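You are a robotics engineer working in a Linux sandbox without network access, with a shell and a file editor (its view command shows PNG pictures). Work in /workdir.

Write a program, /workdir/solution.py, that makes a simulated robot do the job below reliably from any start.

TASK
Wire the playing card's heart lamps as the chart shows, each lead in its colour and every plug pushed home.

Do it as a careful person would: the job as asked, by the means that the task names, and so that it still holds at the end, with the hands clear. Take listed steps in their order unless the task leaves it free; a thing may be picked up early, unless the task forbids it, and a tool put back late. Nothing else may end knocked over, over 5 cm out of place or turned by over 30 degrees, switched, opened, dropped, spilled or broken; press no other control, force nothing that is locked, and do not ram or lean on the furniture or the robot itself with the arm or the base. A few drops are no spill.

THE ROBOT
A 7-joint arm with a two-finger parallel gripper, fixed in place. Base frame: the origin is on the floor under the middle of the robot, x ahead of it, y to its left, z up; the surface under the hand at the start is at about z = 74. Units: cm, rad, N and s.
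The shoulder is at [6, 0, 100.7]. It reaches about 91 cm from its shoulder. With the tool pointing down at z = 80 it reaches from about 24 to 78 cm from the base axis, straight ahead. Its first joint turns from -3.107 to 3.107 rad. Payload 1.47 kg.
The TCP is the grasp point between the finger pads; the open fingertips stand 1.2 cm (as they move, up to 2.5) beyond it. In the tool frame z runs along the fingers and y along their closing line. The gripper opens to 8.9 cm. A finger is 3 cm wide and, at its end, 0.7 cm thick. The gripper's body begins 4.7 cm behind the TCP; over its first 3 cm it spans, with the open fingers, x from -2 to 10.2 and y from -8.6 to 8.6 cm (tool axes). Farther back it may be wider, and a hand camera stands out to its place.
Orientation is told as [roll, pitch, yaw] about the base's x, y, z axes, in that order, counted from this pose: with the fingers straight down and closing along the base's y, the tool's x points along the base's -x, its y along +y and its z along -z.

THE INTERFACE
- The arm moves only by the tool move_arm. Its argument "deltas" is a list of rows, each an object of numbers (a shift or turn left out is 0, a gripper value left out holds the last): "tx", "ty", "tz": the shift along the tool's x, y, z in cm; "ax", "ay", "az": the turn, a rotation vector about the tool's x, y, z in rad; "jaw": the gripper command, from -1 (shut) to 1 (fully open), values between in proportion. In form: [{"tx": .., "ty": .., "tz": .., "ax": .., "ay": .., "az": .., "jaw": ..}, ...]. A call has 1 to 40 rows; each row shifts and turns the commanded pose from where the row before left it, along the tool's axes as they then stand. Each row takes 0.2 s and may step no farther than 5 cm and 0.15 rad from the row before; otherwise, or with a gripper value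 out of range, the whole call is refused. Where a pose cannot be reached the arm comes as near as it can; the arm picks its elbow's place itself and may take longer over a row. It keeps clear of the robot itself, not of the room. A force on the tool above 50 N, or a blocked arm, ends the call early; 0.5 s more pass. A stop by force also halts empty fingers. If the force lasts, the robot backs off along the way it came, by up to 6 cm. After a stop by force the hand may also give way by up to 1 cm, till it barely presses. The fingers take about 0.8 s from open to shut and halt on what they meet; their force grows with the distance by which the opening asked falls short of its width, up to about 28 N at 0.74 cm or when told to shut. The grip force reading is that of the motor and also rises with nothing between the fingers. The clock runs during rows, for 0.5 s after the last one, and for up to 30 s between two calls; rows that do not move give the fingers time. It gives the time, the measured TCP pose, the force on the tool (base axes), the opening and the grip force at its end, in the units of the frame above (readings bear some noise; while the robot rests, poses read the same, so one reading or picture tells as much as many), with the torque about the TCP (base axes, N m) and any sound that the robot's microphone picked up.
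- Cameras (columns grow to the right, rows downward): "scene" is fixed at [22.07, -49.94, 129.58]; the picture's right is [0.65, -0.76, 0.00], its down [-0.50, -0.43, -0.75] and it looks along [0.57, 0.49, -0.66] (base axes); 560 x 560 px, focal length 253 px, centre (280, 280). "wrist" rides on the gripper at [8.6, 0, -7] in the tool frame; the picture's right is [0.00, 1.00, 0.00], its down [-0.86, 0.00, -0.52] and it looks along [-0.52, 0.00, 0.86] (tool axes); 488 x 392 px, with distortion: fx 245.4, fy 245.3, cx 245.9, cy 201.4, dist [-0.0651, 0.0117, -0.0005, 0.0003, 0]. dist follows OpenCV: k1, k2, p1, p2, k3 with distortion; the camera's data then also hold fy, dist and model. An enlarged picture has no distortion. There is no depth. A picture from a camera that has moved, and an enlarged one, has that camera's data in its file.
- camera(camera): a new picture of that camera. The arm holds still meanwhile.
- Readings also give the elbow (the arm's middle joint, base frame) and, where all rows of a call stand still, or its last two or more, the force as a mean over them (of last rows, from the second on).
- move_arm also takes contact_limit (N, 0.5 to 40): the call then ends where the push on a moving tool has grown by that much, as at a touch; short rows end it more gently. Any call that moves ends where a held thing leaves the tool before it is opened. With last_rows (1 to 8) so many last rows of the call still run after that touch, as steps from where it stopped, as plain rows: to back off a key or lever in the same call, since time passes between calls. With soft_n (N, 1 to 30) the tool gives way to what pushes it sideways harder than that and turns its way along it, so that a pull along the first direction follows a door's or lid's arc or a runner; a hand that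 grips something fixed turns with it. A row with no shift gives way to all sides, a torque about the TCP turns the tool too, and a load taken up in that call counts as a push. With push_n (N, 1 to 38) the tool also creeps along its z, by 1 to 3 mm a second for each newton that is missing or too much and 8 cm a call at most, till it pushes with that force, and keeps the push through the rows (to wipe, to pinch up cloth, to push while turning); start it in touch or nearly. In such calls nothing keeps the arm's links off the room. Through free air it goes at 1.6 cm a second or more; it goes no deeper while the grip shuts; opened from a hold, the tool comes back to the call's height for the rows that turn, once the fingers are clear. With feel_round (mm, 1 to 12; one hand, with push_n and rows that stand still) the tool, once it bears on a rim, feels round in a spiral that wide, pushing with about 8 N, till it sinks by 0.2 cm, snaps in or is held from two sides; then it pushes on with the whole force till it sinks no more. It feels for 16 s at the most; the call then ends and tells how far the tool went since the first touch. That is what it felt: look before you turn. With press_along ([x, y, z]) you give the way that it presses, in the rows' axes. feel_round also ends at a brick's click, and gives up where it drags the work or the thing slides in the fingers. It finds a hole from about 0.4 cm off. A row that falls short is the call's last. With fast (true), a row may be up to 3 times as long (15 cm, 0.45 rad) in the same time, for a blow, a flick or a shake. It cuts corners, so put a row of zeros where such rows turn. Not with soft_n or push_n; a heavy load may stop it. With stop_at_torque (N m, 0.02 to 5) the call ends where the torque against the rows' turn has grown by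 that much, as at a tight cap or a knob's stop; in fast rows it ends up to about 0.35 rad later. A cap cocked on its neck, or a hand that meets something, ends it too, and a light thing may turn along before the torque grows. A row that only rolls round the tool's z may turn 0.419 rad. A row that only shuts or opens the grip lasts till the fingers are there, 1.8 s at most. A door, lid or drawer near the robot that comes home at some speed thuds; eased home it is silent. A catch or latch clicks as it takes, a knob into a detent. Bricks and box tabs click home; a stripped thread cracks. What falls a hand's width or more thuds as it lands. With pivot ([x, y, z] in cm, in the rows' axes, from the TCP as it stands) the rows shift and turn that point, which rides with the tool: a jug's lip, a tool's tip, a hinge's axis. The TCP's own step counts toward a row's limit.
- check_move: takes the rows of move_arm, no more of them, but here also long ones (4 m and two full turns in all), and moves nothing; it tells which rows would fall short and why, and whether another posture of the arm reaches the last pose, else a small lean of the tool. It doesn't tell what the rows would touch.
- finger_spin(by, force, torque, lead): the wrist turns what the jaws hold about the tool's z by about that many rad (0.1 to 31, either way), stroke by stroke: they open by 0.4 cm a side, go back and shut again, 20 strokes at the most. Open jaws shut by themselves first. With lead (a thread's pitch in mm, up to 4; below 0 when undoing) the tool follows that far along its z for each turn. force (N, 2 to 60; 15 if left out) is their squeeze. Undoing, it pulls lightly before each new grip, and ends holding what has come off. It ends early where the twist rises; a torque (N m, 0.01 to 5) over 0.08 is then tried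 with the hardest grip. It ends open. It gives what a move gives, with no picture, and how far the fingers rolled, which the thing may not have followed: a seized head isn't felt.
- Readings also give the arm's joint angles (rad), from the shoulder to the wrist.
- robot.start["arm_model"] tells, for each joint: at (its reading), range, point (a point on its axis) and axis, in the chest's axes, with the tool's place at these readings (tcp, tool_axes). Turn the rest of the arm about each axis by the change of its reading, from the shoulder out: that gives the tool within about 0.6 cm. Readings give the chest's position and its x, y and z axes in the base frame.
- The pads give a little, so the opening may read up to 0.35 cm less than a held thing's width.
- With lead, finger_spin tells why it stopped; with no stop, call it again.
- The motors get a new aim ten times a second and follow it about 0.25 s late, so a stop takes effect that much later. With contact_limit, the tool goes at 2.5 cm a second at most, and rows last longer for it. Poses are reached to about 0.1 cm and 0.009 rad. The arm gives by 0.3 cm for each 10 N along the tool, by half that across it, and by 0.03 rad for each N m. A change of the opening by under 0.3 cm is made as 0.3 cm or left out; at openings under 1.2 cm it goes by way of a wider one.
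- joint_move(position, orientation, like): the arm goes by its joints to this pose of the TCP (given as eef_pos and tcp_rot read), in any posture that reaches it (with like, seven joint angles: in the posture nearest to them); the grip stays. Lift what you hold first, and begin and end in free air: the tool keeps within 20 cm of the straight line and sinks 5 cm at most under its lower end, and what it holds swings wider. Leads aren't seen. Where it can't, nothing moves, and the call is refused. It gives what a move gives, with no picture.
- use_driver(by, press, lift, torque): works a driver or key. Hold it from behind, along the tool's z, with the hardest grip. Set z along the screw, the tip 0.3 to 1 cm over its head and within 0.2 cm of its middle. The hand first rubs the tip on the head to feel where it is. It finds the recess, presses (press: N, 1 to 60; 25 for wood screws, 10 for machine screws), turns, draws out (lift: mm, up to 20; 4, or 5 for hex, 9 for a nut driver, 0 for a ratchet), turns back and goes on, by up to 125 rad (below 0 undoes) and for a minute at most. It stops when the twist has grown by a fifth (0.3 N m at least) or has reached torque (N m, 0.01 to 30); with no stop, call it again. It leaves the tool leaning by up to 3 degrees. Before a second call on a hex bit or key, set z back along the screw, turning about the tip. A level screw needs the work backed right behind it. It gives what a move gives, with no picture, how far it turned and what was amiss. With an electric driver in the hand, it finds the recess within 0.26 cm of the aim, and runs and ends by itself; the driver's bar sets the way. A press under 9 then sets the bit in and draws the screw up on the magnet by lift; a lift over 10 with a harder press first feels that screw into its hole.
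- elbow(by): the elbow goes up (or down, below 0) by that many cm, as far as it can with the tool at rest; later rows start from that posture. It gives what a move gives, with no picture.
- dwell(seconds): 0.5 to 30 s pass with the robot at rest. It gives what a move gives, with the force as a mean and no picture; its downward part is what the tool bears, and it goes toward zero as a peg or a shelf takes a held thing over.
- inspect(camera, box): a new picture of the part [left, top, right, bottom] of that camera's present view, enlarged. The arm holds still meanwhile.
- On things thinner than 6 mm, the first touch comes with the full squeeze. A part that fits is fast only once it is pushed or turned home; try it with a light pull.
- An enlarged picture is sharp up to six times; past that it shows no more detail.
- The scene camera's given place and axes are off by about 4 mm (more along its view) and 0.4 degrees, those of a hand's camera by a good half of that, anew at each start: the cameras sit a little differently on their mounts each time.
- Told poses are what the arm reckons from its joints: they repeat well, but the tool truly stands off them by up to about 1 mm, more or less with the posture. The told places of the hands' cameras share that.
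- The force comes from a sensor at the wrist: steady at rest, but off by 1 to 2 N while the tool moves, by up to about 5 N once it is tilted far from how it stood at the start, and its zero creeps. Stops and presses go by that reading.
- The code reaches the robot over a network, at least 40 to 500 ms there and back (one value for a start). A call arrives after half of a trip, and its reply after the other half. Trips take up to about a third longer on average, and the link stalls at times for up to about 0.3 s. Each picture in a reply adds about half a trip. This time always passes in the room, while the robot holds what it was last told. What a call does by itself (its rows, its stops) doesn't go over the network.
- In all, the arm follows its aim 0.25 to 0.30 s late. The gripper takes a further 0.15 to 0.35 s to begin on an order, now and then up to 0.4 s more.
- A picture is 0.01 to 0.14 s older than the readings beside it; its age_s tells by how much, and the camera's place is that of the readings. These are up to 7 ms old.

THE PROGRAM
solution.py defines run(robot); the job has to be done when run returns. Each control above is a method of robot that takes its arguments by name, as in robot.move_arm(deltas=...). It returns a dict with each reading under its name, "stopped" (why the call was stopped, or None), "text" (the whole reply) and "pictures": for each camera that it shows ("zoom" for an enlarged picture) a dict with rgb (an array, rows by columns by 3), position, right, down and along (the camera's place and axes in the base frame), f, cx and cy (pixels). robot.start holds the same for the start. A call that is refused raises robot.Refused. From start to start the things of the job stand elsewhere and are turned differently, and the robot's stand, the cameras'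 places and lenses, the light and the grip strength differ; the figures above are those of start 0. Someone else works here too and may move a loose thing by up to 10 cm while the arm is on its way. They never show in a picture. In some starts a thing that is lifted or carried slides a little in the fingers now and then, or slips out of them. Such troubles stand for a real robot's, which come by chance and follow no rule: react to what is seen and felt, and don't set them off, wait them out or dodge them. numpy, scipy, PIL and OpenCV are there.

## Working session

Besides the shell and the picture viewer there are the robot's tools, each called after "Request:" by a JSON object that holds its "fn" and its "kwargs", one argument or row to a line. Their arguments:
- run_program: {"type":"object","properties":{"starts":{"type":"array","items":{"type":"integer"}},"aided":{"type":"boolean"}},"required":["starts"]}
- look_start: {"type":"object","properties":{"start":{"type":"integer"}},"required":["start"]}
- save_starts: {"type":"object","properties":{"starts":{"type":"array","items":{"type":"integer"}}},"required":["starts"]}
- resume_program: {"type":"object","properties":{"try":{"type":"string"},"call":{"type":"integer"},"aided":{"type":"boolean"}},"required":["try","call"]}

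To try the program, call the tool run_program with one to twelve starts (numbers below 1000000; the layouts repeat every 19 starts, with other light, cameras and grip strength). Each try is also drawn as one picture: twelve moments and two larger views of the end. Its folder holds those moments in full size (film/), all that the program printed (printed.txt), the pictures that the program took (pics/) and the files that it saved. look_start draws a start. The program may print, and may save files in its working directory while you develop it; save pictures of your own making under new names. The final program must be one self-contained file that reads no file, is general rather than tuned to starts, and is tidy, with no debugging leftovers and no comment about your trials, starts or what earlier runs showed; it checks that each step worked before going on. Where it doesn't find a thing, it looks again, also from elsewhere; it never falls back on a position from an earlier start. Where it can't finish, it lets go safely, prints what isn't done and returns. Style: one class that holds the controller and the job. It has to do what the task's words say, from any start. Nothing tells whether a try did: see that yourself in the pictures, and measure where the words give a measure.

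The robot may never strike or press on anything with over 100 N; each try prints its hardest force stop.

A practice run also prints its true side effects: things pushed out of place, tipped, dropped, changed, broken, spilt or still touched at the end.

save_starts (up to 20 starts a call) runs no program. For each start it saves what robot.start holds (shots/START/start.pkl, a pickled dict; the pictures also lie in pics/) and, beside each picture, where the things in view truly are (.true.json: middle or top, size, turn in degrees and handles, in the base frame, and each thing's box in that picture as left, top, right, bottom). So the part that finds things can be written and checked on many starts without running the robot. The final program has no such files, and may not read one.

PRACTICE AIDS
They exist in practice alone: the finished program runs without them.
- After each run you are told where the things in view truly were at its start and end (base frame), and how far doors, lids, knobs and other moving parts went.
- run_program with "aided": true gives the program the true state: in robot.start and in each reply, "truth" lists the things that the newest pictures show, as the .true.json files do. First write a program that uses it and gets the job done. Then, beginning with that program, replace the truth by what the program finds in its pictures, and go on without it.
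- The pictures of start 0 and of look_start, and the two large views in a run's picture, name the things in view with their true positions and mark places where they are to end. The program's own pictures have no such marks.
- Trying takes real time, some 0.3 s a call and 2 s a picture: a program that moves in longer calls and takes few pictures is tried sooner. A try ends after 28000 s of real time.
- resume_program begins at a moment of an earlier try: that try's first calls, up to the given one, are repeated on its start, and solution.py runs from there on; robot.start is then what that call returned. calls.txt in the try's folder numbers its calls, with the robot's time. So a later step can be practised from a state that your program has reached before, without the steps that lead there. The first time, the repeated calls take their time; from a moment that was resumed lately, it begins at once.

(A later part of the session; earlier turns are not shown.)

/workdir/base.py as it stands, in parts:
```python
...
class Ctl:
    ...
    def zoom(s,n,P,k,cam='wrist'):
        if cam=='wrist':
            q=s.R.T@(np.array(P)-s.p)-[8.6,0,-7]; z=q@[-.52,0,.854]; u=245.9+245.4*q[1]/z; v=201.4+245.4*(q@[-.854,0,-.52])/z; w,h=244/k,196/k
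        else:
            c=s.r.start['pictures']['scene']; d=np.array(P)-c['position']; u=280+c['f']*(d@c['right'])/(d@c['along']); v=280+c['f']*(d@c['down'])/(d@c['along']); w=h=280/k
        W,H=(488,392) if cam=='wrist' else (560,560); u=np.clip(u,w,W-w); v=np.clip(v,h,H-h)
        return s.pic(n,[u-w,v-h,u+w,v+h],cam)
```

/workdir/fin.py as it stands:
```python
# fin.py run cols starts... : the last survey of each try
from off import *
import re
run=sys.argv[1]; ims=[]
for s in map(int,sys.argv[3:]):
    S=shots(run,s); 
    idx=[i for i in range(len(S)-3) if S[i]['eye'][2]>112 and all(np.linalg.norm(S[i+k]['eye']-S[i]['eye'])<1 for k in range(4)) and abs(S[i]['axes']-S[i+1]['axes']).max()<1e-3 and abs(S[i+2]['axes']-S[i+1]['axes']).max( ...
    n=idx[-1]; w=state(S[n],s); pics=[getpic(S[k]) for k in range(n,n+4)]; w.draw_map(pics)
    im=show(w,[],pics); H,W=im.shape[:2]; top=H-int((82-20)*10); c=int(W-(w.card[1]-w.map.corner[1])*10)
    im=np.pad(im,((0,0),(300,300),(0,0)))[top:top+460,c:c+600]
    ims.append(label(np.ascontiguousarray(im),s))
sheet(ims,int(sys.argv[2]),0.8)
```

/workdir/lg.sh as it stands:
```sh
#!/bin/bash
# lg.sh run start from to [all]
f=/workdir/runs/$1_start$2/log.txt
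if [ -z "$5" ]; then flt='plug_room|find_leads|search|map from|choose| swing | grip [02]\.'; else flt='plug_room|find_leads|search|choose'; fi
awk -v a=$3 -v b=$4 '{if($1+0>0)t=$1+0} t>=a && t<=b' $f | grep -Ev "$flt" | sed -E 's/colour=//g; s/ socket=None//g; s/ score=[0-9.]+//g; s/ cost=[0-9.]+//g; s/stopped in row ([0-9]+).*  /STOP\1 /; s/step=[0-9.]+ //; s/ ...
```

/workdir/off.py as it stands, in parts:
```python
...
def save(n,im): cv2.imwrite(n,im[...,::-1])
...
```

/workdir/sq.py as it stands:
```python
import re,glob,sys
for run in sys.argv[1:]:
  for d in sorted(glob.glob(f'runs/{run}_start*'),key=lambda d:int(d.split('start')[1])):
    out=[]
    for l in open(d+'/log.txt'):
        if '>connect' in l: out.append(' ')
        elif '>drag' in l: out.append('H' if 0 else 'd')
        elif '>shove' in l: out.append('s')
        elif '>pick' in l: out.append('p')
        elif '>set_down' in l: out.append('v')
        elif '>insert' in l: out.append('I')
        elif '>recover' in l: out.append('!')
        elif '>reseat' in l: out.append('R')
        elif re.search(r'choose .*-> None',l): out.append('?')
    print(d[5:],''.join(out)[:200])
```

Request:
{"fn": "run_program", "kwargs": {
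  "starts": [58,59,60,61,62,63,64,65,66,67,68,69]
}}

```text
start 58: the program ran to its end; ended at 1456 s after 793 calls; force stops 0; side effects: none; picture: runs/042_start58/film.png
truly, at the start (base frame, cm): red lead middle [46.4, 28.2, 74.2]; red plug middle [58.3, 30.0, 74.6], turned -92.0 degrees; red plug middle [58.2, 25.6, 74.6], turned -92.0 degrees; blue lead middle [70.3, -28.2, 74.2]; blue plug middle [82.0, -23.9, 74.6], turned -91.0 degrees; blue plug middle [81.9, -28.2, 74.6], turned -91.0 degrees; green lead middle [52.6, -38.5, 74.2]; green plug middle [63.9, -33.6, 74.6], turned -77.0 degrees; green plug middle [64.9, -37.9, 74.6], turned -77.0 degrees; green lead middle [61.6, -56.1, 74.2]; green plug middle [70.9, -48.8, 74.6], turned -53.0 degrees; green plug middle [73.5, -52.3, 74.6], turned -53.0 degrees; green lead middle [54.2, 24.7, 74.3]; green plug middle [65.4, 24.6, 74.6], turned -84.0 degrees; green plug middle [65.9, 20.2, 74.6], turned -84.0 degrees; green lead middle [69.1, 25.0, 74.3]
truly, at the end (base frame, cm): red lead middle [55.2, 7.2, 76.2]; red plug middle [70.5, 1.6, 76.0], turned -90.0 degrees; red plug middle [55.0, 2.2, 76.0], turned -90.0 degrees; blue lead middle [55.0, -7.7, 76.2]; blue plug middle [70.7, -2.0, 76.0], turned 90.0 degrees; blue plug middle [55.2, -6.7, 76.0], turned 90.0 degrees; green lead middle [54.9, -21.8, 75.5]; green plug middle [55.2, -14.7, 76.0], turned -90.0 degrees; green plug middle [70.7, -18.3, 76.0], turned -90.0 degrees; green lead middle [59.7, -10.6, 77.3]; green plug middle [70.7, -14.7, 76.0], turned -90.0 degrees; green plug middle [70.7, -5.6, 76.0], turned -90.0 degrees; green lead middle [49.0, -0.4, 74.8]; green plug middle [55.2, -18.3, 76.0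], turned -90.0 degrees; green plug middle [55.2, 14.3, 76.0], turned -90.0 degrees; green lead middle [54.2, 9.7, 76.4]
green lead: 2 OUT to 3 IN
green lead: 3 OUT to 4 IN
green lead: 2 IN to 1 OUT
red lead: battery to controller POWER
blue lead: button to controller BUTTON
green lead: 1 IN to controller OUT
3 OUT: the plug stands out by 0.13 cm; pushing it home
3 OUT: the plug stands out by 0.17 cm; pushing it home

start 59: the program ran to its end; ended at 1289 s after 640 calls; force stops 0; side effects: none; picture: runs/042_start59/film.png
truly, at the start (base frame, cm): red lead middle [56.4, 42.5, 74.2]; red plug middle [68.3, 40.5, 74.6], turned -110.0 degrees; red plug middle [66.8, 36.3, 74.6], turned -110.0 degrees; blue lead middle [54.4, -24.2, 74.2]; blue plug middle [66.1, -20.5, 74.6], turned -83.0 degrees; blue plug middle [66.7, -24.9, 74.6], turned -83.0 degrees; green lead middle [70.2, -42.5, 74.2]; green plug middle [78.6, -33.5, 74.6], turned -53.0 degrees; green plug middle [81.2, -37.0, 74.6], turned -53.0 degrees; green lead middle [60.0, -31.7, 74.2]; green plug middle [72.1, -29.2, 74.6], turned -88.0 degrees; green plug middle [72.2, -33.5, 74.6], turned -88.0 degrees; green lead middle [51.1, 31.1, 74.2]; green plug middle [63.4, 31.1, 74.6], turned -100.0 degrees; green plug middle [62.6, 26.8, 74.6], turned -100.0 degrees; green lead middle [71.6, 30.1, 74.2]
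truly, at the end (base frame, cm): red lead middle [55.3, 12.4, 76.5]; red plug middle [70.5, 6.6, 76.0], turned -90.0 degrees; red plug middle [55.0, 7.2, 76.0], turned -90.0 degrees; blue lead middle [56.0, -4.2, 76.5]; blue plug middle [55.2, -1.7, 76.0], turned -90.0 degrees; blue plug middle [70.7, 3.0, 76.0], turned -90.0 degrees; green lead middle [59.6, -5.3, 77.6]; green plug middle [70.7, -9.7, 76.0], turned -90.0 degrees; green plug middle [70.7, -0.6, 76.0], turned -90.0 degrees; green lead middle [54.4, -16.2, 75.6]; green plug middle [55.2, -9.7, 76.0], turned -90.0 degrees; green plug middle [70.7, -13.3, 76.0], turned -90.0 degrees; green lead middle [47.3, 3.0, 74.7]; green plug middle [55.2, 19.3, 76.0], turned -90.0 degrees; green plug middle [55.2, -13.3, 76.0], turned -90.0 degrees; green lead middle [54.2, 22.4, 75.6]
green lead: 2 OUT to 3 IN
green lead: 3 OUT to 4 IN
green lead: 2 IN to 1 OUT
red lead: battery to controller POWER
blue lead: button to controller BUTTON
green lead: 1 IN to controller OUT

start 60: the program ran to its end; ended at 1252 s after 639 calls; force stops 0; side effects: none; picture: runs/042_start60/film.png
truly, at the start (base frame, cm): red lead middle [66.8, 24.6, 74.2]; red plug middle [78.0, 25.1, 74.6], turned -83.0 degrees; red plug middle [78.6, 20.8, 74.6], turned -83.0 degrees; blue lead middle [70.8, -35.4, 74.2]; blue plug middle [82.9, -32.9, 74.6], turned -89.0 degrees; blue plug middle [83.0, -37.3, 74.6], turned -89.0 degrees; green lead middle [52.3, -37.1, 74.2]; green plug middle [63.6, -41.8, 74.6], turned -123.0 degrees; green plug middle [61.2, -45.5, 74.6], turned -123.0 degrees; green lead middle [61.5, -54.5, 74.2]; green plug middle [72.7, -49.3, 74.6], turned -75.0 degrees; green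 plug middle [73.8, -53.6, 74.6], turned -75.0 degrees; green lead middle [47.7, 19.7, 74.2]; green plug middle [59.3, 23.5, 74.6], turned -82.0 degrees; green plug middle [60.0, 19.2, 74.6], turned -82.0 degrees; green lead middle [55.5, 44.3, 74.2]
truly, at the end (base frame, cm): red lead middle [55.8, 3.0, 76.5]; red plug middle [70.5, -3.4, 76.0], turned -90.0 degrees; red plug middle [55.0, -2.8, 76.0], turned -90.0 degrees; blue lead middle [55.0, -13.5, 76.3]; blue plug middle [55.2, -11.7, 76.0], turned -90.0 degrees; blue plug middle [70.7, -7.0, 76.0], turned -90.0 degrees; green lead middle [54.7, -26.6, 75.6]; green plug middle [55.2, -19.7, 76.0], turned -90.0 degrees; green plug middle [70.7, -23.3, 76.0], turned -90.0 degrees; green lead middle [59.6, -15.2, 77.4]; green plug middle [70.7, -19.7, 76.0], turned -90.0 degrees; green plug middle [70.7, -10.6, 76.0], turned -90.0 degrees; green lead middle [47.3, -7.0, 74.7]; green plug middle [55.2, 9.3, 76.0], turned -90.0 degrees; green plug middle [55.2, -23.3, 76.0], turned -90.0 degrees; green lead middle [54.7, 12.8, 75.6]
green lead: 2 OUT to 3 IN
green lead: 3 OUT to 4 IN
green lead: 2 IN to 1 OUT
red lead: battery to controller POWER
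blue lead: button to controller BUTTON
green lead: 1 IN to controller OUT

start 61: the program ran to its end; ended at 1636 s after 758 calls; force stops 0; side effects: none; picture: runs/042_start61/film.png
truly, at the start (base frame, cm): red lead middle [45.2, 36.9, 74.2]; red plug middle [56.8, 40.3, 74.6], turned -84.0 degrees; red plug middle [57.3, 35.9, 74.6], turned -84.0 degrees; blue lead middle [54.6, -20.4, 74.2]; blue plug middle [67.2, -19.9, 74.6], turned -110.0 degrees; blue plug middle [65.7, -24.0, 74.6], turned -110.0 degrees; green lead middle [69.5, -28.1, 74.3]; green lead middle [62.8, -31.3, 74.3]; green plug middle [73.4, -37.0, 74.6], turned -134.0 degrees; green plug middle [70.9, -40.9, 74.6], turned -128.0 degrees; green lead middle [60.7, 27.7, 74.2]; green plug middle [71.1, 33.2, 74.6], turned -62.0 degrees; green plug middle [73.2, 29.3, 74.6], turned -62.0 degrees; green lead middle [52.7, 45.9, 74.2]; green plug middle [64.8, 47.7, 74.6], turned -92.0 degrees; green plug middle [64.7, 43.3, 74.6], turned -92.0 degrees
truly, at the end (base frame, cm): red lead middle [55.2, 12.2, 76.5]; red plug middle [70.5, 6.6, 76.0], turned -90.0 degrees; red plug middle [55.0, 7.2, 76.0], turned -90.0 degrees; blue lead middle [58.1, -5.7, 77.7]; blue plug middle [70.7, 3.0, 76.0], turned 91.0 degrees; blue plug middle [55.2, -1.7, 76.0], turned -90.0 degrees; green lead middle [55.2, 12.5, 76.0]; green plug middle [55.2, 15.7, 76.0], turned -90.0 degrees; green plug middle [70.7, 19.3, 76.0], turned -90.0 degrees; green lead middle [58.4, -11.6, 80.2]; green plug middle [55.2, -9.7, 76.0], turned -90.0 degrees; green plug middle [70.7, -13.3, 76.0], turned -90.0 degrees; green lead middle [47.4, 3.2, 74.7]; green plug middle [55.2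, 19.3, 76.0], turned -90.0 degrees; green plug middle [55.2, -13.3, 76.0], turned -91.0 degrees; green lead middle [59.0, -5.0, 78.1]
green lead: 2 OUT to 3 IN
4 IN: the cable is not where it was; trying again
4 IN: the cable is not where it was; trying again
green lead: 3 OUT to 4 IN
green lead: 2 IN to 1 OUT
red lead: battery to controller POWER
blue lead: button to controller BUTTON
green lead: 1 IN to controller OUT

start 62: the program ran to its end; ended at 1115 s after 640 calls; force stops 0; side effects: none; picture: runs/042_start62/film.png
truly, at the start (base frame, cm): red lead middle [60.0, 26.0, 74.2]; red plug middle [71.3, 30.2, 74.6], turned -80.0 degrees; red plug middle [72.0, 25.8, 74.6], turned -80.0 degrees; blue lead middle [52.6, -39.6, 74.2]; blue plug middle [61.6, -31.3, 74.6], turned -57.0 degrees; blue plug middle [64.0, -35.0, 74.6], turned -57.0 degrees; green lead middle [65.8, -40.9, 74.3]; green plug middle [77.1, -39.6, 74.6], turned -66.0 degrees; green lead middle [59.1, -47.3, 74.3]; green plug middle [70.9, -46.1, 74.6], turned -100.0 degrees; green plug middle [71.3, -51.0, 74.6], turned -97.0 degrees; green lead middle [56.6, 16.4, 74.2]; green plug middle [67.5, 20.1, 74.6], turned -67.0 degrees; green plug middle [69.2, 16.1, 74.6], turned -67.0 degrees; green lead middle [52.9, 35.6, 74.2]; green plug middle [65.0, 37.5, 74.6], turned -91.0 degrees
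truly, at the end (base frame, cm): red lead middle [55.6, 2.6, 76.6]; red plug middle [70.5, -3.4, 76.0], turned -90.0 degrees; red plug middle [55.0, -2.8, 76.0], turned -90.0 degrees; blue lead middle [56.0, -14.2, 76.7]; blue plug middle [55.2, -11.7, 76.0], turned -90.0 degrees; blue plug middle [70.7, -7.0, 76.0], turned -90.0 degrees; green lead middle [53.9, -25.9, 75.6]; green plug middle [55.2, -19.7, 76.0], turned -90.0 degrees; green plug middle [70.7, -23.3, 76.0], turned -90.0 degrees; green lead middle [59.6, -15.3, 77.6]; green plug middle [70.7, -19.7, 76.0], turned -90.0 degrees; green plug middle [70.7, -10.6, 76.0], turned -90.0 degrees; green lead middle [48.2, -6.8, 75.1]; green plug middle [55.2, -23.3, 76.0], turned -90.0 degrees; green plug middle [55.2, 9.3, 76.0], turned 90.0 degrees; green lead middle [54.9, 13.0, 75.7]
green lead: 2 OUT to 3 IN
green lead: 3 OUT to 4 IN
green lead: 2 IN to 1 OUT
red lead: battery to controller POWER
blue lead: button to controller BUTTON
green lead: 1 IN to controller OUT

start 63: the program ran to its end; ended at 1352 s after 662 calls; force stops 0; side effects: none; picture: runs/042_start63/film.png
truly, at the start (base frame, cm): red lead middle [68.9, 35.8, 74.2]; red plug middle [80.0, 40.6, 74.6], turned -77.0 degrees; red plug middle [80.9, 36.3, 74.6], turned -77.0 degrees; blue lead middle [72.2, -30.7, 74.2]; blue plug middle [83.3, -25.4, 74.6], turned -75.0 degrees; blue plug middle [84.4, -29.7, 74.6], turned -75.0 degrees; green lead middle [67.0, -40.4, 74.2]; green plug middle [77.1, -33.9, 74.6], turned -68.0 degrees; green lead middle [48.0, -35.2, 74.2]; green plug middle [59.9, -38.2, 74.6], turned -115.0 degrees; green plug middle [58.1, -42.2, 74.6], turned -115.0 degrees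; green lead middle [60.4, 35.2, 74.3]; green plug middle [72.7, 32.0, 74.6], turned -107.0 degrees; green plug middle [70.1, 28.7, 74.6], turned -108.0 degrees; green lead middle [50.9, 54.3, 74.2]; green plug middle [61.8, 48.6, 74.6], turned -128.0 degrees
truly, at the end (base frame, cm): red lead middle [55.5, 12.6, 76.5]; red plug middle [70.5, 6.6, 76.0], turned -90.0 degrees; red plug middle [55.0, 7.2, 76.0], turned -90.0 degrees; blue lead middle [55.4, -3.8, 76.3]; blue plug middle [55.2, -1.7, 76.0], turned -90.0 degrees; blue plug middle [70.7, 3.0, 76.0], turned -90.0 degrees; green lead middle [60.3, -6.1, 77.2]; green plug middle [70.7, -9.7, 76.0], turned -90.0 degrees; green plug middle [70.7, -0.6, 76.0], turned -90.0 degrees; green lead middle [54.7, -16.6, 75.6]; green plug middle [55.2, -9.7, 76.0], turned -90.0 degrees; green plug middle [70.7, -13.3, 76.0], turned -90.0 degrees; green lead middle [54.7, 22.7, 75.6]; green plug middle [70.7, 19.3, 76.0], turned -90.0 degrees; green plug middle [55.2, 15.7, 76.0], turned -90.0 degrees; green lead middle [47.3, 3.0, 74.7]
green lead: 2 OUT to 3 IN
green lead: 3 OUT to 4 IN
green lead: 2 IN to 1 OUT
red lead: battery to controller POWER
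blue lead: button to controller BUTTON
green lead: 1 IN to controller OUT

start 64: the program ran to its end; ended at 1192 s after 642 calls; force stops 0; side effects: none; picture: runs/042_start64/film.png
truly, at the start (base frame, cm): red lead middle [50.2, 25.6, 74.4]; red plug middle [60.8, 29.7, 74.6], turned -70.0 degrees; red plug middle [62.4, 25.5, 74.6], turned -70.0 degrees; blue lead middle [56.5, -22.4, 74.2]; blue plug middle [68.9, -21.0, 74.6], turned -101.0 degrees; blue plug middle [68.1, -25.3, 74.6], turned -101.0 degrees; green lead middle [66.3, -35.4, 74.2]; green plug middle [78.2, -32.2, 74.6], turned -85.0 degrees; green plug middle [78.5, -36.6, 74.6], turned -85.0 degrees; green lead middle [62.2, -51.6, 74.2]; green plug middle [71.9, -44.0, 74.6], turned -62.0 degrees; green plug middle [73.9, -47.8, 74.6], turned -62.0 degrees; green lead middle [61.1, 34.3, 74.2]; green plug middle [73.4, 35.5, 74.6], turned -95.0 degrees; green plug middle [73.0, 31.1, 74.6], turned -95.0 degrees; green lead middle [59.2, 53.4, 74.2]
truly, at the end (base frame, cm): red lead middle [55.4, 12.2, 78.0]; red plug middle [55.0, 7.2, 76.0], turned -90.0 degrees; red plug middle [70.5, 6.6, 76.0], turned -90.0 degrees; blue lead middle [56.5, -6.2, 76.4]; blue plug middle [55.2, -1.7, 76.0], turned -89.0 degrees; blue plug middle [70.7, 3.0, 76.0], turned -89.0 degrees; green lead middle [53.5, -13.2, 76.2]; green plug middle [55.2, -9.7, 76.0], turned -90.0 degrees; green plug middle [70.7, -13.3, 76.0], turned -90.0 degrees; green lead middle [60.1, -4.5, 78.7]; green plug middle [70.7, -9.7, 76.0], turned -90.0 degrees; green plug middle [70.7, -0.6, 76.0], turned -90.0 degrees; green lead middle [47.5, 3.2, 74.6]; green plug middle [55.2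, 19.3, 76.0], turned -90.0 degrees; green plug middle [55.2, -13.3, 76.0], turned -91.0 degrees; green lead middle [54.1, 15.8, 77.6]
green lead: 2 OUT to 3 IN
green lead: 3 OUT to 4 IN
green lead: 2 IN to 1 OUT
red lead: battery to controller POWER
blue lead: button to controller BUTTON
green lead: 1 IN to controller OUT

start 65: the program ran to its end; ended at 1268 s after 710 calls; force stops 0; side effects: none; picture: runs/042_start65/film.png
truly, at the start (base frame, cm): red lead middle [70.2, 33.8, 74.2]; red plug middle [78.1, 42.8, 74.6], turned -52.0 degrees; red plug middle [80.8, 39.4, 74.6], turned -52.0 degrees; blue lead middle [52.2, -22.6, 74.2]; blue plug middle [64.0, -19.2, 74.6], turned -84.0 degrees; green lead middle [69.3, -28.8, 74.2]; green plug middle [81.8, -27.5, 74.6], turned -102.0 degrees; green lead middle [70.2, -36.4, 74.2]; green lead middle [55.0, 26.4, 74.3]; green plug middle [65.6, 30.9, 74.6], turned -63.0 degrees; green plug middle [67.6, 27.0, 74.6], turned -63.0 degrees; green lead middle [49.1, 42.0, 74.2]; green plug middle [58.8, 49.6, 74.6], turned -62.0 degrees; green plug middle [60.8, 45.8, 74.6], turned -62.0 degrees
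truly, at the end (base frame, cm): red lead middle [55.4, 12.4, 76.5]; red plug middle [70.5, 6.6, 76.0], turned -89.0 degrees; red plug middle [55.0, 7.2, 76.0], turned -90.0 degrees; blue lead middle [53.1, -0.4, 76.3]; blue plug middle [70.7, 3.0, 76.0], turned 89.0 degrees; blue plug middle [55.2, -1.7, 76.0], turned -90.0 degrees; green lead middle [55.0, -17.4, 75.1]; green plug middle [55.2, -9.7, 76.0], turned -90.0 degrees; green plug middle [70.7, -13.3, 76.0], turned -90.0 degrees; green lead middle [59.6, -5.3, 77.2]; green plug middle [70.7, -9.7, 76.0], turned -90.0 degrees; green plug middle [70.7, -0.6, 76.0], turned -90.0 degrees; green lead middle [47.3, 3.1, 74.7]; green plug middle [55.2, 19.3, 76.0], turned -90.0 degrees; green plug middle [55.2, -13.3, 76.0], turned -90.0 degrees; green lead middle [54.6, 22.6, 75.6]
green lead: 2 OUT to 3 IN
green lead: 3 OUT to 4 IN
green lead: 2 IN to 1 OUT
red lead: battery to controller POWER
blue lead: button to controller BUTTON
green lead: 1 IN to controller OUT

start 66: the program ran to its end; ended at 1408 s after 725 calls; force stops 0; side effects: none; picture: runs/042_start66/film.png
truly, at the start (base frame, cm): red lead middle [53.3, 28.1, 74.3]; red plug middle [65.4, 31.4, 74.6], turned -84.0 degrees; red plug middle [64.5, 28.0, 74.6], turned -76.0 degrees; blue lead middle [61.0, -30.9, 74.2]; blue plug middle [73.6, -31.6, 74.6], turned -116.0 degrees; blue plug middle [71.6, -35.5, 74.6], turned -117.0 degrees; green lead middle [60.0, -39.6, 74.3]; green plug middle [73.0, -41.0, 74.6], turned -102.0 degrees; green plug middle [70.5, -42.7, 74.6], turned -94.0 degrees; green lead middle [63.3, -46.1, 74.3]; green plug middle [74.4, -50.5, 74.6], turned -123.0 degrees; green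 lead middle [61.5, 22.6, 74.3]; green plug middle [73.6, 21.3, 74.6], turned -104.0 degrees; green plug middle [72.7, 17.4, 74.6], turned -109.0 degrees; green lead middle [64.9, 42.2, 74.2]; green plug middle [77.2, 42.2, 74.6], turned -100.0 degrees
truly, at the end (base frame, cm): red lead middle [52.9, -1.6, 76.3]; red plug middle [55.0, -2.8, 76.0], turned -89.0 degrees; red plug middle [70.5, -3.4, 76.1], turned -94.0 degrees; blue lead middle [56.8, -14.2, 76.5]; blue plug middle [55.2, -11.7, 76.0], turned -90.0 degrees; blue plug middle [70.7, -7.0, 76.0], turned -90.0 degrees; green lead middle [60.2, -15.9, 77.5]; green plug middle [70.7, -10.6, 76.0], turned -90.0 degrees; green plug middle [70.7, -19.7, 76.0], turned -90.0 degrees; green lead middle [63.6, -14.9, 78.4]; green plug middle [55.2, -19.6, 76.0], turned -91.0 degrees; green plug middle [70.7, -23.2, 76.0], turned -91.0 degrees; green lead middle [47.4, -6.9, 74.6]; green plug middle [55.2, 9.3, 76.0], turned -90.0 degrees; green plug middle [55.2, -23.3, 76.0], turned -90.0 degrees; green lead middle [54.6, 12.7, 75.6]
green lead: 2 OUT to 3 IN
green lead: 3 OUT to 4 IN
green lead: 2 IN to 1 OUT
red lead: battery to controller POWER
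blue lead: button to controller BUTTON
green lead: 1 IN to controller OUT
battery: the plug stands out by 0.15 cm; pushing it home

start 67: the program ran to its end; ended at 1306 s after 706 calls; force stops 0; side effects: none; picture: runs/042_start67/film.png
truly, at the start (base frame, cm): red lead middle [71.9, 29.3, 74.3]; red plug middle [83.7, 27.7, 74.6], turned -103.0 degrees; blue lead middle [57.2, -31.7, 74.2]; blue plug middle [68.7, -34.7, 74.6], turned -102.0 degrees; green lead middle [71.6, -37.5, 74.2]; green lead middle [63.0, -53.2, 74.2]; green plug middle [73.2, -46.3, 74.6], turned -66.0 degrees; green plug middle [75.0, -50.4, 74.6], turned -66.0 degrees; green lead middle [49.2, 16.2, 74.2]; green plug middle [60.3, 20.4, 74.6], turned -72.0 degrees; green plug middle [61.7, 16.2, 74.6], turned -72.0 degrees; green lead middle [68.8, 36.9, 74.4]; green plug middle [80.2, 42.1, 74.6], turned -77.0 degrees; green plug middle [80.9, 37.8, 74.6], turned -78.0 degrees
truly, at the end (base frame, cm): red lead middle [55.4, 2.4, 76.6]; red plug middle [70.5, -3.4, 76.0], turned -90.0 degrees; red plug middle [55.0, -2.8, 76.0], turned -90.0 degrees; blue lead middle [57.1, -15.1, 76.8]; blue plug middle [55.2, -11.7, 76.0], turned -90.0 degrees; blue plug middle [70.7, -7.0, 76.0], turned -90.0 degrees; green lead middle [54.3, -26.1, 75.6]; green plug middle [55.2, -19.7, 76.0], turned -90.0 degrees; green plug middle [70.7, -23.3, 76.0], turned -90.0 degrees; green lead middle [59.7, -15.2, 78.0]; green plug middle [70.7, -19.7, 76.0], turned -90.0 degrees; green plug middle [70.7, -10.6, 76.0], turned -90.0 degrees; green lead middle [48.8, -6.3, 74.8]; green plug middle [55.2, -23.3, 76.0], turned -90.0 degrees; green plug middle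 [55.2, 9.3, 76.0], turned -90.0 degrees; green lead middle [60.1, 4.3, 78.0]
green lead: 2 OUT to 3 IN
green lead: 3 OUT to 4 IN
green lead: 2 IN to 1 OUT
red lead: battery to controller POWER
blue lead: button to controller BUTTON
green lead: 1 IN to controller OUT

start 68: the program ran to its end; ended at 1373 s after 660 calls; force stops 0; side effects: none; picture: runs/042_start68/film.png
truly, at the start (base frame, cm): red lead middle [49.1, 33.8, 74.2]; red plug middle [61.0, 31.8, 74.6], turned -110.0 degrees; red plug middle [59.5, 27.7, 74.6], turned -110.0 degrees; blue lead middle [56.8, -31.5, 74.4]; blue plug middle [68.8, -30.9, 74.6], turned -102.0 degrees; blue plug middle [68.7, -35.7, 74.6], turned -97.0 degrees; green lead middle [67.3, -34.7, 74.2]; green plug middle [79.2, -38.0, 74.6], turned -115.0 degrees; green plug middle [77.3, -42.0, 74.6], turned -115.0 degrees; green lead middle [61.4, -47.7, 74.2]; green plug middle [73.5, -49.4, 74.6], turned -108.0 degrees; green plug middle [72.2, -53.6, 74.6], turned -108.0 degrees; green lead middle [66.5, 22.7, 74.3]; green plug middle [76.8, 17.5, 74.6], turned -120.0 degrees; green lead middle [67.4, 26.8, 74.2]; green plug middle [76.3, 35.3, 74.6], turned -57.0 degrees
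truly, at the end (base frame, cm): red lead middle [55.5, 2.6, 76.5]; red plug middle [70.5, -3.4, 76.0], turned -90.0 degrees; red plug middle [55.0, -2.8, 76.0], turned -90.0 degrees; blue lead middle [55.0, -13.5, 76.3]; blue plug middle [55.2, -11.7, 76.0], turned -90.0 degrees; blue plug middle [70.7, -7.0, 76.0], turned -90.0 degrees; green lead middle [60.7, -18.5, 78.7]; green plug middle [70.7, -19.7, 76.0], turned -90.0 degrees; green plug middle [70.7, -10.6, 76.0], turned -90.0 degrees; green lead middle [53.9, -21.7, 79.5]; green plug middle [55.2, -19.7, 76.0], turned -90.0 degrees; green plug middle [70.7, -23.3, 76.0], turned -90.0 degrees; green lead middle [47.4, -7.4, 74.8]; green plug middle [55.2, 9.3, 76.0], turned -90.0 degrees; green plug middle [55.2, -23.3, 76.0], turned -90.0 degrees; green lead middle [54.7, 12.8, 75.6]
green lead: 2 OUT to 3 IN
green lead: 3 OUT to 4 IN
green lead: 2 IN to 1 OUT
red lead: battery to controller POWER
blue lead: button to controller BUTTON
green lead: 1 IN to controller OUT

start 69: the program ran to its end; ended at 1268 s after 706 calls; force stops 0; side effects: none; picture: runs/042_start69/film.png
truly, at the start (base frame, cm): red lead middle [61.9, 24.7, 74.2]; red plug middle [73.8, 26.0, 74.6], turned -94.0 degrees; red plug middle [73.5, 21.6, 74.6], turned -94.0 degrees; blue lead middle [49.3, -38.3, 74.3]; blue plug middle [61.7, -37.9, 74.6], turned -99.0 degrees; blue plug middle [60.9, -42.3, 74.6], turned -97.0 degrees; green lead middle [64.0, -42.7, 74.2]; green plug middle [76.3, -43.4, 74.6], turned -83.0 degrees; green lead middle [60.4, -50.5, 74.2]; green plug middle [72.6, -48.7, 74.6], turned -92.0 degrees; green plug middle [72.5, -53.1, 74.6], turned -92.0 degrees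; green lead middle [48.2, 11.2, 74.2]; green plug middle [59.8, 15.3, 74.6], turned -81.0 degrees; green plug middle [60.5, 10.9, 74.6], turned -81.0 degrees; green lead middle [61.4, 33.0, 74.2]; green plug middle [72.2, 38.8, 74.6], turned -72.0 degrees
truly, at the end (base frame, cm): red lead middle [55.6, -2.4, 76.5]; red plug middle [70.5, -8.4, 76.0], turned -90.0 degrees; red plug middle [55.0, -7.8, 76.0], turned -90.0 degrees; blue lead middle [55.0, -18.4, 76.0]; blue plug middle [55.2, -16.7, 76.0], turned -90.0 degrees; blue plug middle [70.7, -12.0, 76.0], turned -90.0 degrees; green lead middle [59.6, -20.1, 77.4]; green plug middle [70.7, -24.7, 76.0], turned -90.0 degrees; green plug middle [70.7, -15.6, 76.0], turned -90.0 degrees; green lead middle [54.9, -31.9, 75.6]; green plug middle [55.2, -24.7, 76.0], turned -90.0 degrees; green plug middle [70.7, -28.3, 76.0], turned -90.0 degrees; green lead middle [49.0, -11.6, 74.8]; green plug middle [55.2, -28.3, 76.0], turned -90.0 degrees; green plug middle [55.2, 4.3, 76.0], turned -90.0 degrees; green lead middle [54.8, 7.9, 75.6]
green lead: 2 OUT to 3 IN
green lead: 3 OUT to 4 IN
green lead: 2 IN to 1 OUT
red lead: battery to controller POWER
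blue lead: button to controller BUTTON
green lead: 1 IN to controller OUT
```

```bash
cd /workdir; python3 sq.py 042 | cut -c1-200; grep -c "grip 3.000" runs/042_*/log.txt | cut -d: -f2 | tr '\n' ' '; echo; grep -nE -A3 ">check_plug 3 OUT" runs/042_start58/log.txt | cut -c1-120 | head; grep -E "stand_out ->|>reseat|press|check_plug" runs/042_start58/log.txt | tail -48 | cut -c1-170 | grep -v "0.000$" | grep -v "True$"; python3 fin.py 042 4 58 59 60 61 62 63 64 65 66 67 68 69
```

```text
042_start58  dpI spvpI dpI dpI pI pI pI pI ddddpvpI pI dpI pIRR
042_start59  dpI spI dpI pI dpI pI dpI pI pI pI dpI pI
042_start60  dpI pI dpI pI dpI pI dpI pI dpI pI dpI pI
042_start61  dpI spI dd?ddpI d!d!dpI dpI pI pI pI pI spI ?pI pI
042_start62  pI dpI pI pI ddpI dpI dpI pI pI pI dpI pI
042_start63  dpI pI ddpI pI dpI pI dpI pI dpI pI dpI pI
042_start64  dpI dpI dpI pI dpI pI pI spI pI pI dpI pI
042_start65  ddpI pI dpI pI ddpI pI dpI pI pI ddpI dpI pI
042_start66  pI dpI dpI pI ddpI pI pI ddpI dpI pI ddpI pIR
042_start67  pI spI ddpI dddpI dpI pI pI pI dpI pI dpI pI
042_start68  ddpI pI dpI pI dpI pI pI pI ddpI pI dpI pI
042_start69  pI spI dpI dpI dpI pI dpI pI ddpI dpI dpI pI
0 0 0 0 0 0 0 0 0 0 0 0 
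1123:1362 >check_plug 3 OUT
1124-1362   grip 0 -> None @ [48.33, 14.22, 88.7] F [0.5, 0.0, -1.1] o 0.0 j [0.08, 0.92]   #731
1125-1362   >stand_out 3 OUT
1126-1364     swing [48.54, 10.66, 88.68] <rot 3.14 -0.50> -> None @ [48.58, 10.68, 88.71] F [0.2, -0.3, -0.7] o 0.0 j [
1152       press 18 -> None @ [69.77, -1.93, 78.0] F [-19.8, -0.4, 3.0] o 1.12 j [0.49, -2.93]  SNAP #625
1153       press 18 (0.000,0.000,0.000) -> None @ [69.78, -1.93, 78.0] F [-19.8, -0.3, 2.9] o 1.12 j [0.49, -2.93]   #626
1273       press 18 -> None @ [69.65, -14.65, 77.98] F [-21.4, 3.6, 3.1] o 1.12 j [0.05, 2.94]  SNAP #684
1274       press 18 (0.000,0.000,0.000) -> None @ [69.65, -14.65, 77.97] F [-19.8, 2.6, 2.6] o 1.12 j [0.04, 2.94]   #685
1346       press 18 -> None @ [69.82, -5.51, 77.98] F [-20.1, -0.1, 2.4] o 1.16 j [0.65, -2.91]  SNAP #722
1347       press 18 (0.000,0.000,0.000) -> None @ [69.82, -5.51, 77.97] F [-16.2, 0.1, 0.7] o 1.16 j [0.65, -2.91]   #723
1359 >check_plug 3 IN
1362 >check_plug 3 OUT
1368   stand_out -> 0.126
1368   >reseat 3 OUT 0.126
1387     press 22 -> None @ [54.29, 10.8, 77.75] F [-23.6, 0.8, 5.7] o 1.12 j [0.02, -2.92]   #742
1403   stand_out -> 0.171
1403   >reseat 3 OUT 0.171
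1417     press 22 -> None @ [54.32, 10.8, 77.64] F [-23.1, 1.5, 3.1] o 1.12 j [0.01, -2.92]   #757
1434 >check_plug battery
1435 >check_plug button
1437 >check_plug 2 IN
1439 >check_plug 2 OUT
1440 >check_plug 4 IN
1444 >check_plug controller POWER
1445 >check_plug controller BUTTON
1447 >check_plug controller OUT
1448 >check_plug 1 IN
1450 >check_plug 1 OUT
```

View /workdir/tmp/m.png

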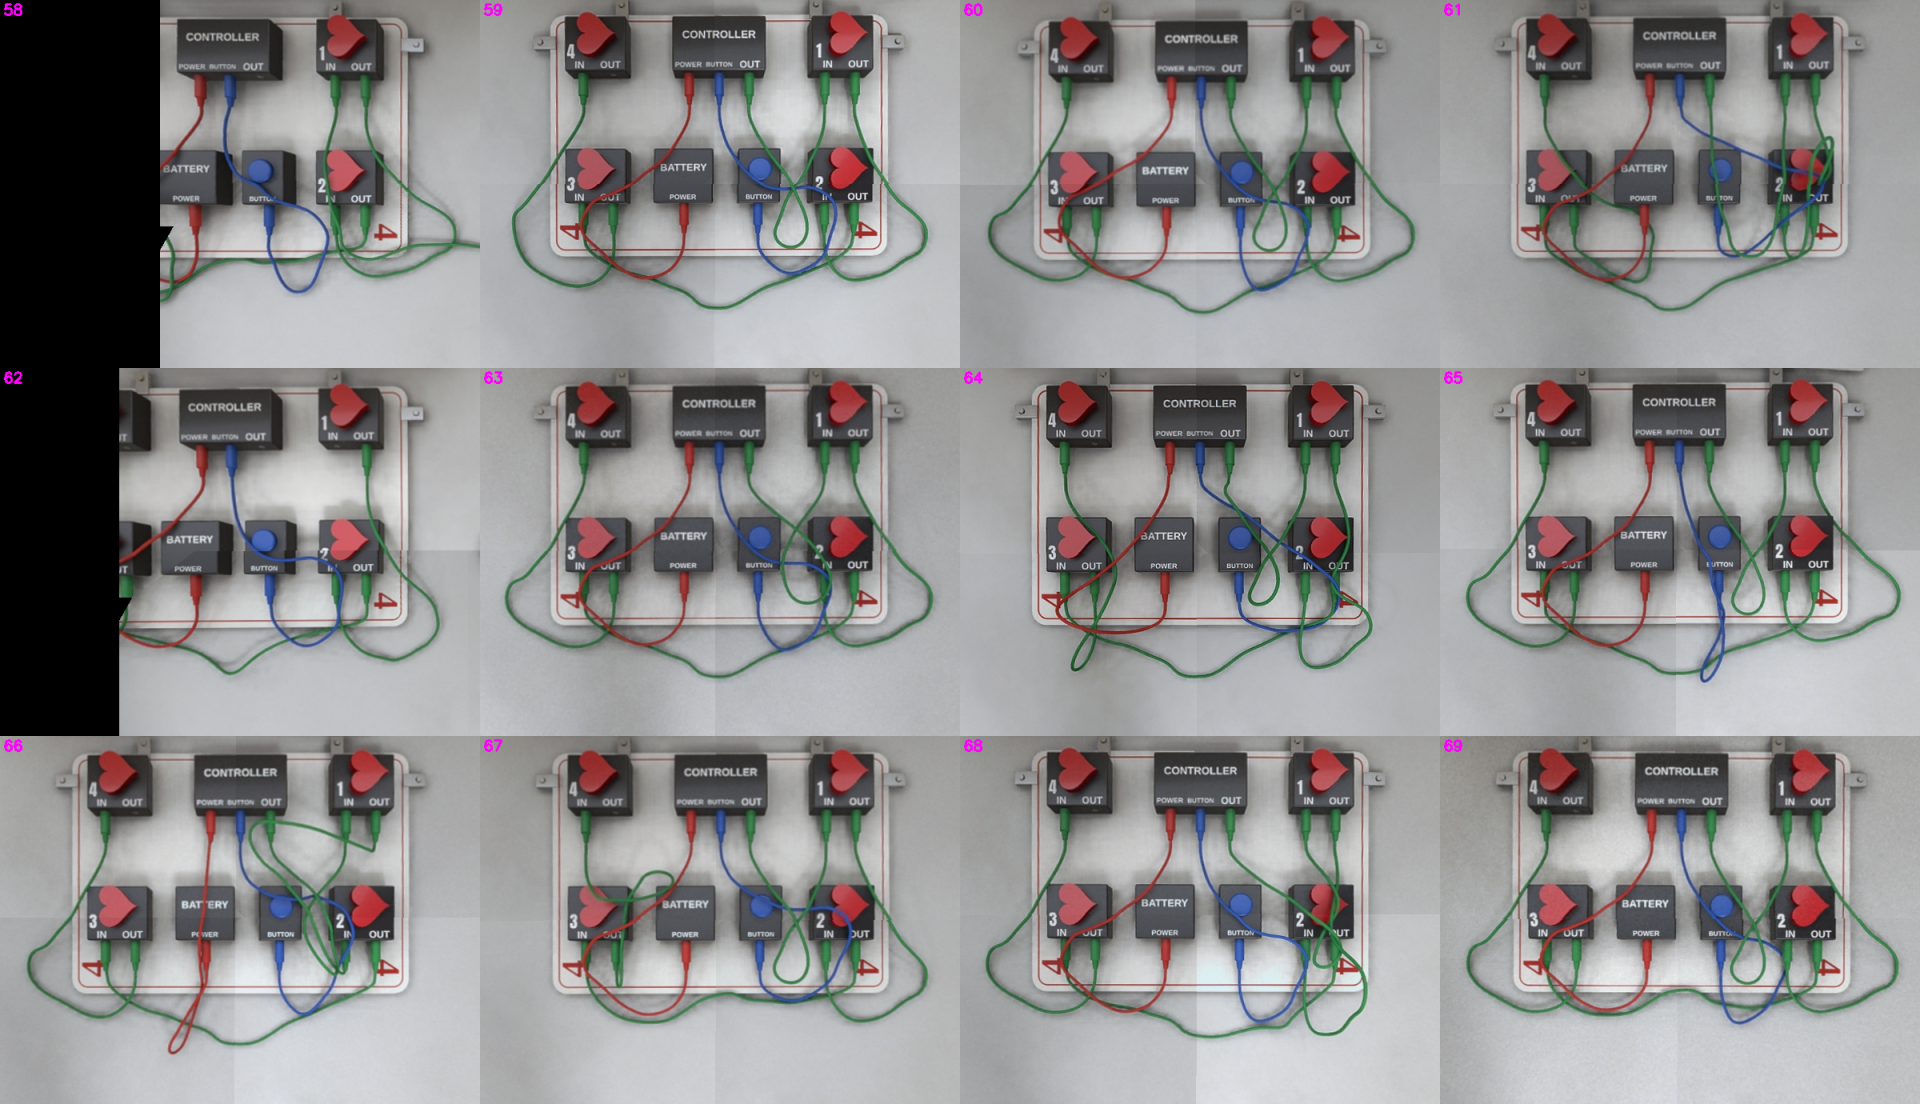

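```bash
cd /workdir && cat fin.py; ls -la runs/042_start58/shots.pkl runs/042_start62/shots.pkl runs/042_start59/shots.pkl; tail -3 runs/042_start58/log.txt | cut -c1-150; W=200 ./lg.sh 042 58 1359 1436 all | grep -vE "^[0-9]+ grip"; ls runs/042_start58/pics | tail -4;  ls runs/042_start58/pics | wc -l
```

```text
# fin.py run cols starts... : the last survey of each try
from off import *
import re
run=sys.argv[1]; ims=[]
for s in map(int,sys.argv[3:]):
    S=shots(run,s); 
    idx=[i for i in range(len(S)-3) if S[i]['eye'][2]>112 and all(np.linalg.norm(S[i+k]['eye']-S[i]['eye'])<1 for k in range(4)) and abs(S[i]['axes']-S[i+1]['axes']).max()<1e-3 and abs(S[i+2]['axes']-S[i+1]['axes']).max()>.1]
    n=idx[-1]; w=state(S[n],s); pics=[getpic(S[k]) for k in range(n,n+4)]; w.draw_map(pics)
    im=show(w,[],pics); H,W=im.shape[:2]; top=H-int((82-20)*10); c=int(W-(w.card[1]-w.map.corner[1])*10)
    im=np.pad(im,((0,0),(300,300),(0,0)))[top:top+460,c:c+600]
    ims.append(label(np.ascontiguousarray(im),s))
sheet(ims,int(sys.argv[2]),0.8)
-rw-r--r-- 1 agent agent 56737450 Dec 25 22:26 runs/042_start58/shots.pkl
-rw-r--r-- 1 agent agent 45975984 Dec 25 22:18 runs/042_start59/shots.pkl
-rw-r--r-- 1 agent agent 44184920 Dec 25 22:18 runs/042_start62/shots.pkl
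1453 swing [45.43, -2.0, 112.0] <rot 3.14 -0.00> -> None @ [45.39, -1.99, 112.09] F [0.1, 0.3, -0.1] o 0.0 j [0.0, -0.05]   #788
1456 swing [51.19, -2.0, 108.29] <rot 3.14 -0.63> -> None @ [51.19, -1.96, 108.27] F [1.4, -0.5, -1.4] o 0.0 j [-0.01, -0.09]   #791
real 2358 s
1359 swing [64.06,-5.58,88.66] <rot 3.14 -0.50> -> None @ [64.03,-5.56,88.72] F [0.4,-0.9,-1.1] o 0.0 j [0.03,-0.25] #728
1359 connect -> -13.80
1359 >check_plug 3 IN
1359 >stand_out 3 IN
1362 swing [48.52,14.3,88.68] <rot 3.14 -0.50> -> None @ [48.44,14.32,88.75] F [0.5,0.0,-1.1] o 0.0 j [0.08,0.92] #730
1362 stand_out -> 0.00
1362 check_plug -> True
1362 >check_plug 3 OUT
1362 >stand_out 3 OUT
1364 swing [48.54,10.66,88.68] <rot 3.14 -0.50> -> None @ [48.58,10.68,88.71] F [0.2,-0.3,-0.7] o 0.0 j [0,0.78] #732
1366 swing [48.54,16.66,88.68] <rot 3.14 -0.50> -> None @ [48.5,16.59,88.62] F [0.3,-0.4,-1.1] o 0.0 j [0.02,1.03] #734
1368 swing [48.54,4.66,88.68] <rot 3.14 -0.50> -> None @ [48.63,4.68,88.74] F [0.4,-0.3,-1.5] o 0.0 j [0.01,0.37] #736
1368 stand_out -> 0.12
1368 >reseat 3 OUT 0.12
1374 swing [54.16,10.7,86.88] <rot -0.00 -0.00> -> None @ [54.19,10.76,86.95] F [-0.2,-0.2,-0.1] o 2.2 j [0.01,-2.92] #739
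1379 move [54.16,10.7,77.88] <rot -0.00 -0.00> limit=5 -> True @ [54.2,10.76,77.9] F [-0.9,0.6,2.3] o 2.2 j [0.02,-2.92] #740
1387 press 22 -> None @ [54.29,10.8,77.75] F [-23.6,0.8,5.7] o 1.12 j [0.02,-2.92] #742
1388 move [54.5,10.8,77.75] -> True @ [54.25,10.8,77.73] F [-12.0,1.1,4.2] o 1.12 j [0.02,-2.92] #743
1394 move [54.4,10.8,87.51] limit=5 -> True @ [54.7,10.74,87.69] F [-0.5,0.3,-0.4] o 2.2 j [0.04,-2.92] #745
1395 >stand_out 3 OUT
1400 swing [48.54,10.66,88.68] <rot 3.14 -0.50> -> None @ [48.53,10.73,88.73] F [1.0,-0.6,-1.2] o 0.0 j [0.02,0.76] #747
1401 swing [48.54,16.66,88.68] <rot 3.14 -0.50> -> None @ [48.54,16.7,88.7] F [0.8,-0.4,-1.2] o 0.0 j [0.03,1.02] #749
1403 swing [48.54,4.66,88.68] <rot 3.14 -0.50> -> None @ [48.53,4.7,88.69] F [0.4,-0.6,-1.1] o 0.0 j [0.0,0.37] #751
1403 stand_out -> 0.17
1403 >reseat 3 OUT 0.17
1409 swing [54.11,10.7,86.88] <rot -0.00 -0.00> -> None @ [54.13,10.71,86.92] F [-0.4,0.0,-0.3] o 2.2 j [0.05,-2.92] #754
1414 move [54.11,10.7,77.88] <rot -0.00 -0.00> limit=5 -> True @ [54.16,10.71,77.74] F [0.1,0.0,0.0] o 2.2 j [0.0,-2.92] #755
1417 press 22 -> None @ [54.32,10.8,77.64] F [-23.1,1.5,3.1] o 1.12 j [0.01,-2.92] #757
1418 move [54.53,10.8,77.64] -> True @ [54.3,10.8,77.61] F [-10.3,2.2,-0.1] o 1.16 j [0.01,-2.92] #758
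1424 move [54.44,10.8,87.53] limit=5 -> True @ [54.68,10.74,87.77] F [-0.3,0.4,0.0] o 2.16 j [0.03,-2.92] #760
1426 >stand_out 3 OUT
1431 swing [48.54,10.66,88.68] <rot 3.14 -0.50> -> None @ [48.56,10.73,88.73] F [0.5,-0.6,-1.1] o 0.0 j [0.02,0.76] #762
1432 swing [48.54,16.66,88.68] <rot 3.14 -0.50> -> None @ [48.56,16.69,88.7] F [0.5,-0.7,-1.4] o 0.0 j [0.03,1.0] #764
1434 swing [48.54,4.66,88.68] <rot 3.14 -0.50> -> None @ [48.62,4.69,88.71] F [1.0,0.0,-1.2] o 0.0 j [0.01,0.36] #766
1434 stand_out -> 0.00
1434 check_plug -> True
1434 >check_plug battery
1434 >stand_out battery
1435 swing [48.55,2.18,88.65] <rot 3.14 -0.50> -> None @ [48.57,2.29,88.69] F [0.6,-0.3,-1.5] o 0.0 j [0.0,0.19] #768
1435 stand_out -> 0.00
1435 check_plug -> True
1435 >check_plug button
1435 >stand_out button
852_zoom.json
852_zoom.png
853_zoom.json
853_zoom.png
504
```

```bash
cd /workdir && sed -i 's/    n=idx\[-1\];/    n=len(S)-4;/' fin.py && python3 fin.py 042 2 58 62 && cp tmp/m.png tmp/m1.png && python3 - <<'EOF'
from PIL import Image
import glob
def last(s,a,b):
    f=sorted(glob.glob(f'runs/042_start{s}/pics/*zoom.png'),key=lambda x:int(x.split('/')[-1].split('_')[0]))
    return f[a:b]
rows=[last(58,-23,-14),last(66,-19,-10)]
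w,h=230,185
m=Image.new('RGB',(w*9,h*2+370))
for j,f in enumerate(rows):
    for i,x in enumerate(f): m.paste(Image.open(x).convert('RGB').resize((w,h)),(i*w,j*h))
m.paste(Image.open('tmp/m1.png'),(0,2*h))
m.save('tmp/m.png')
EOF
```

```text
(no output)
```

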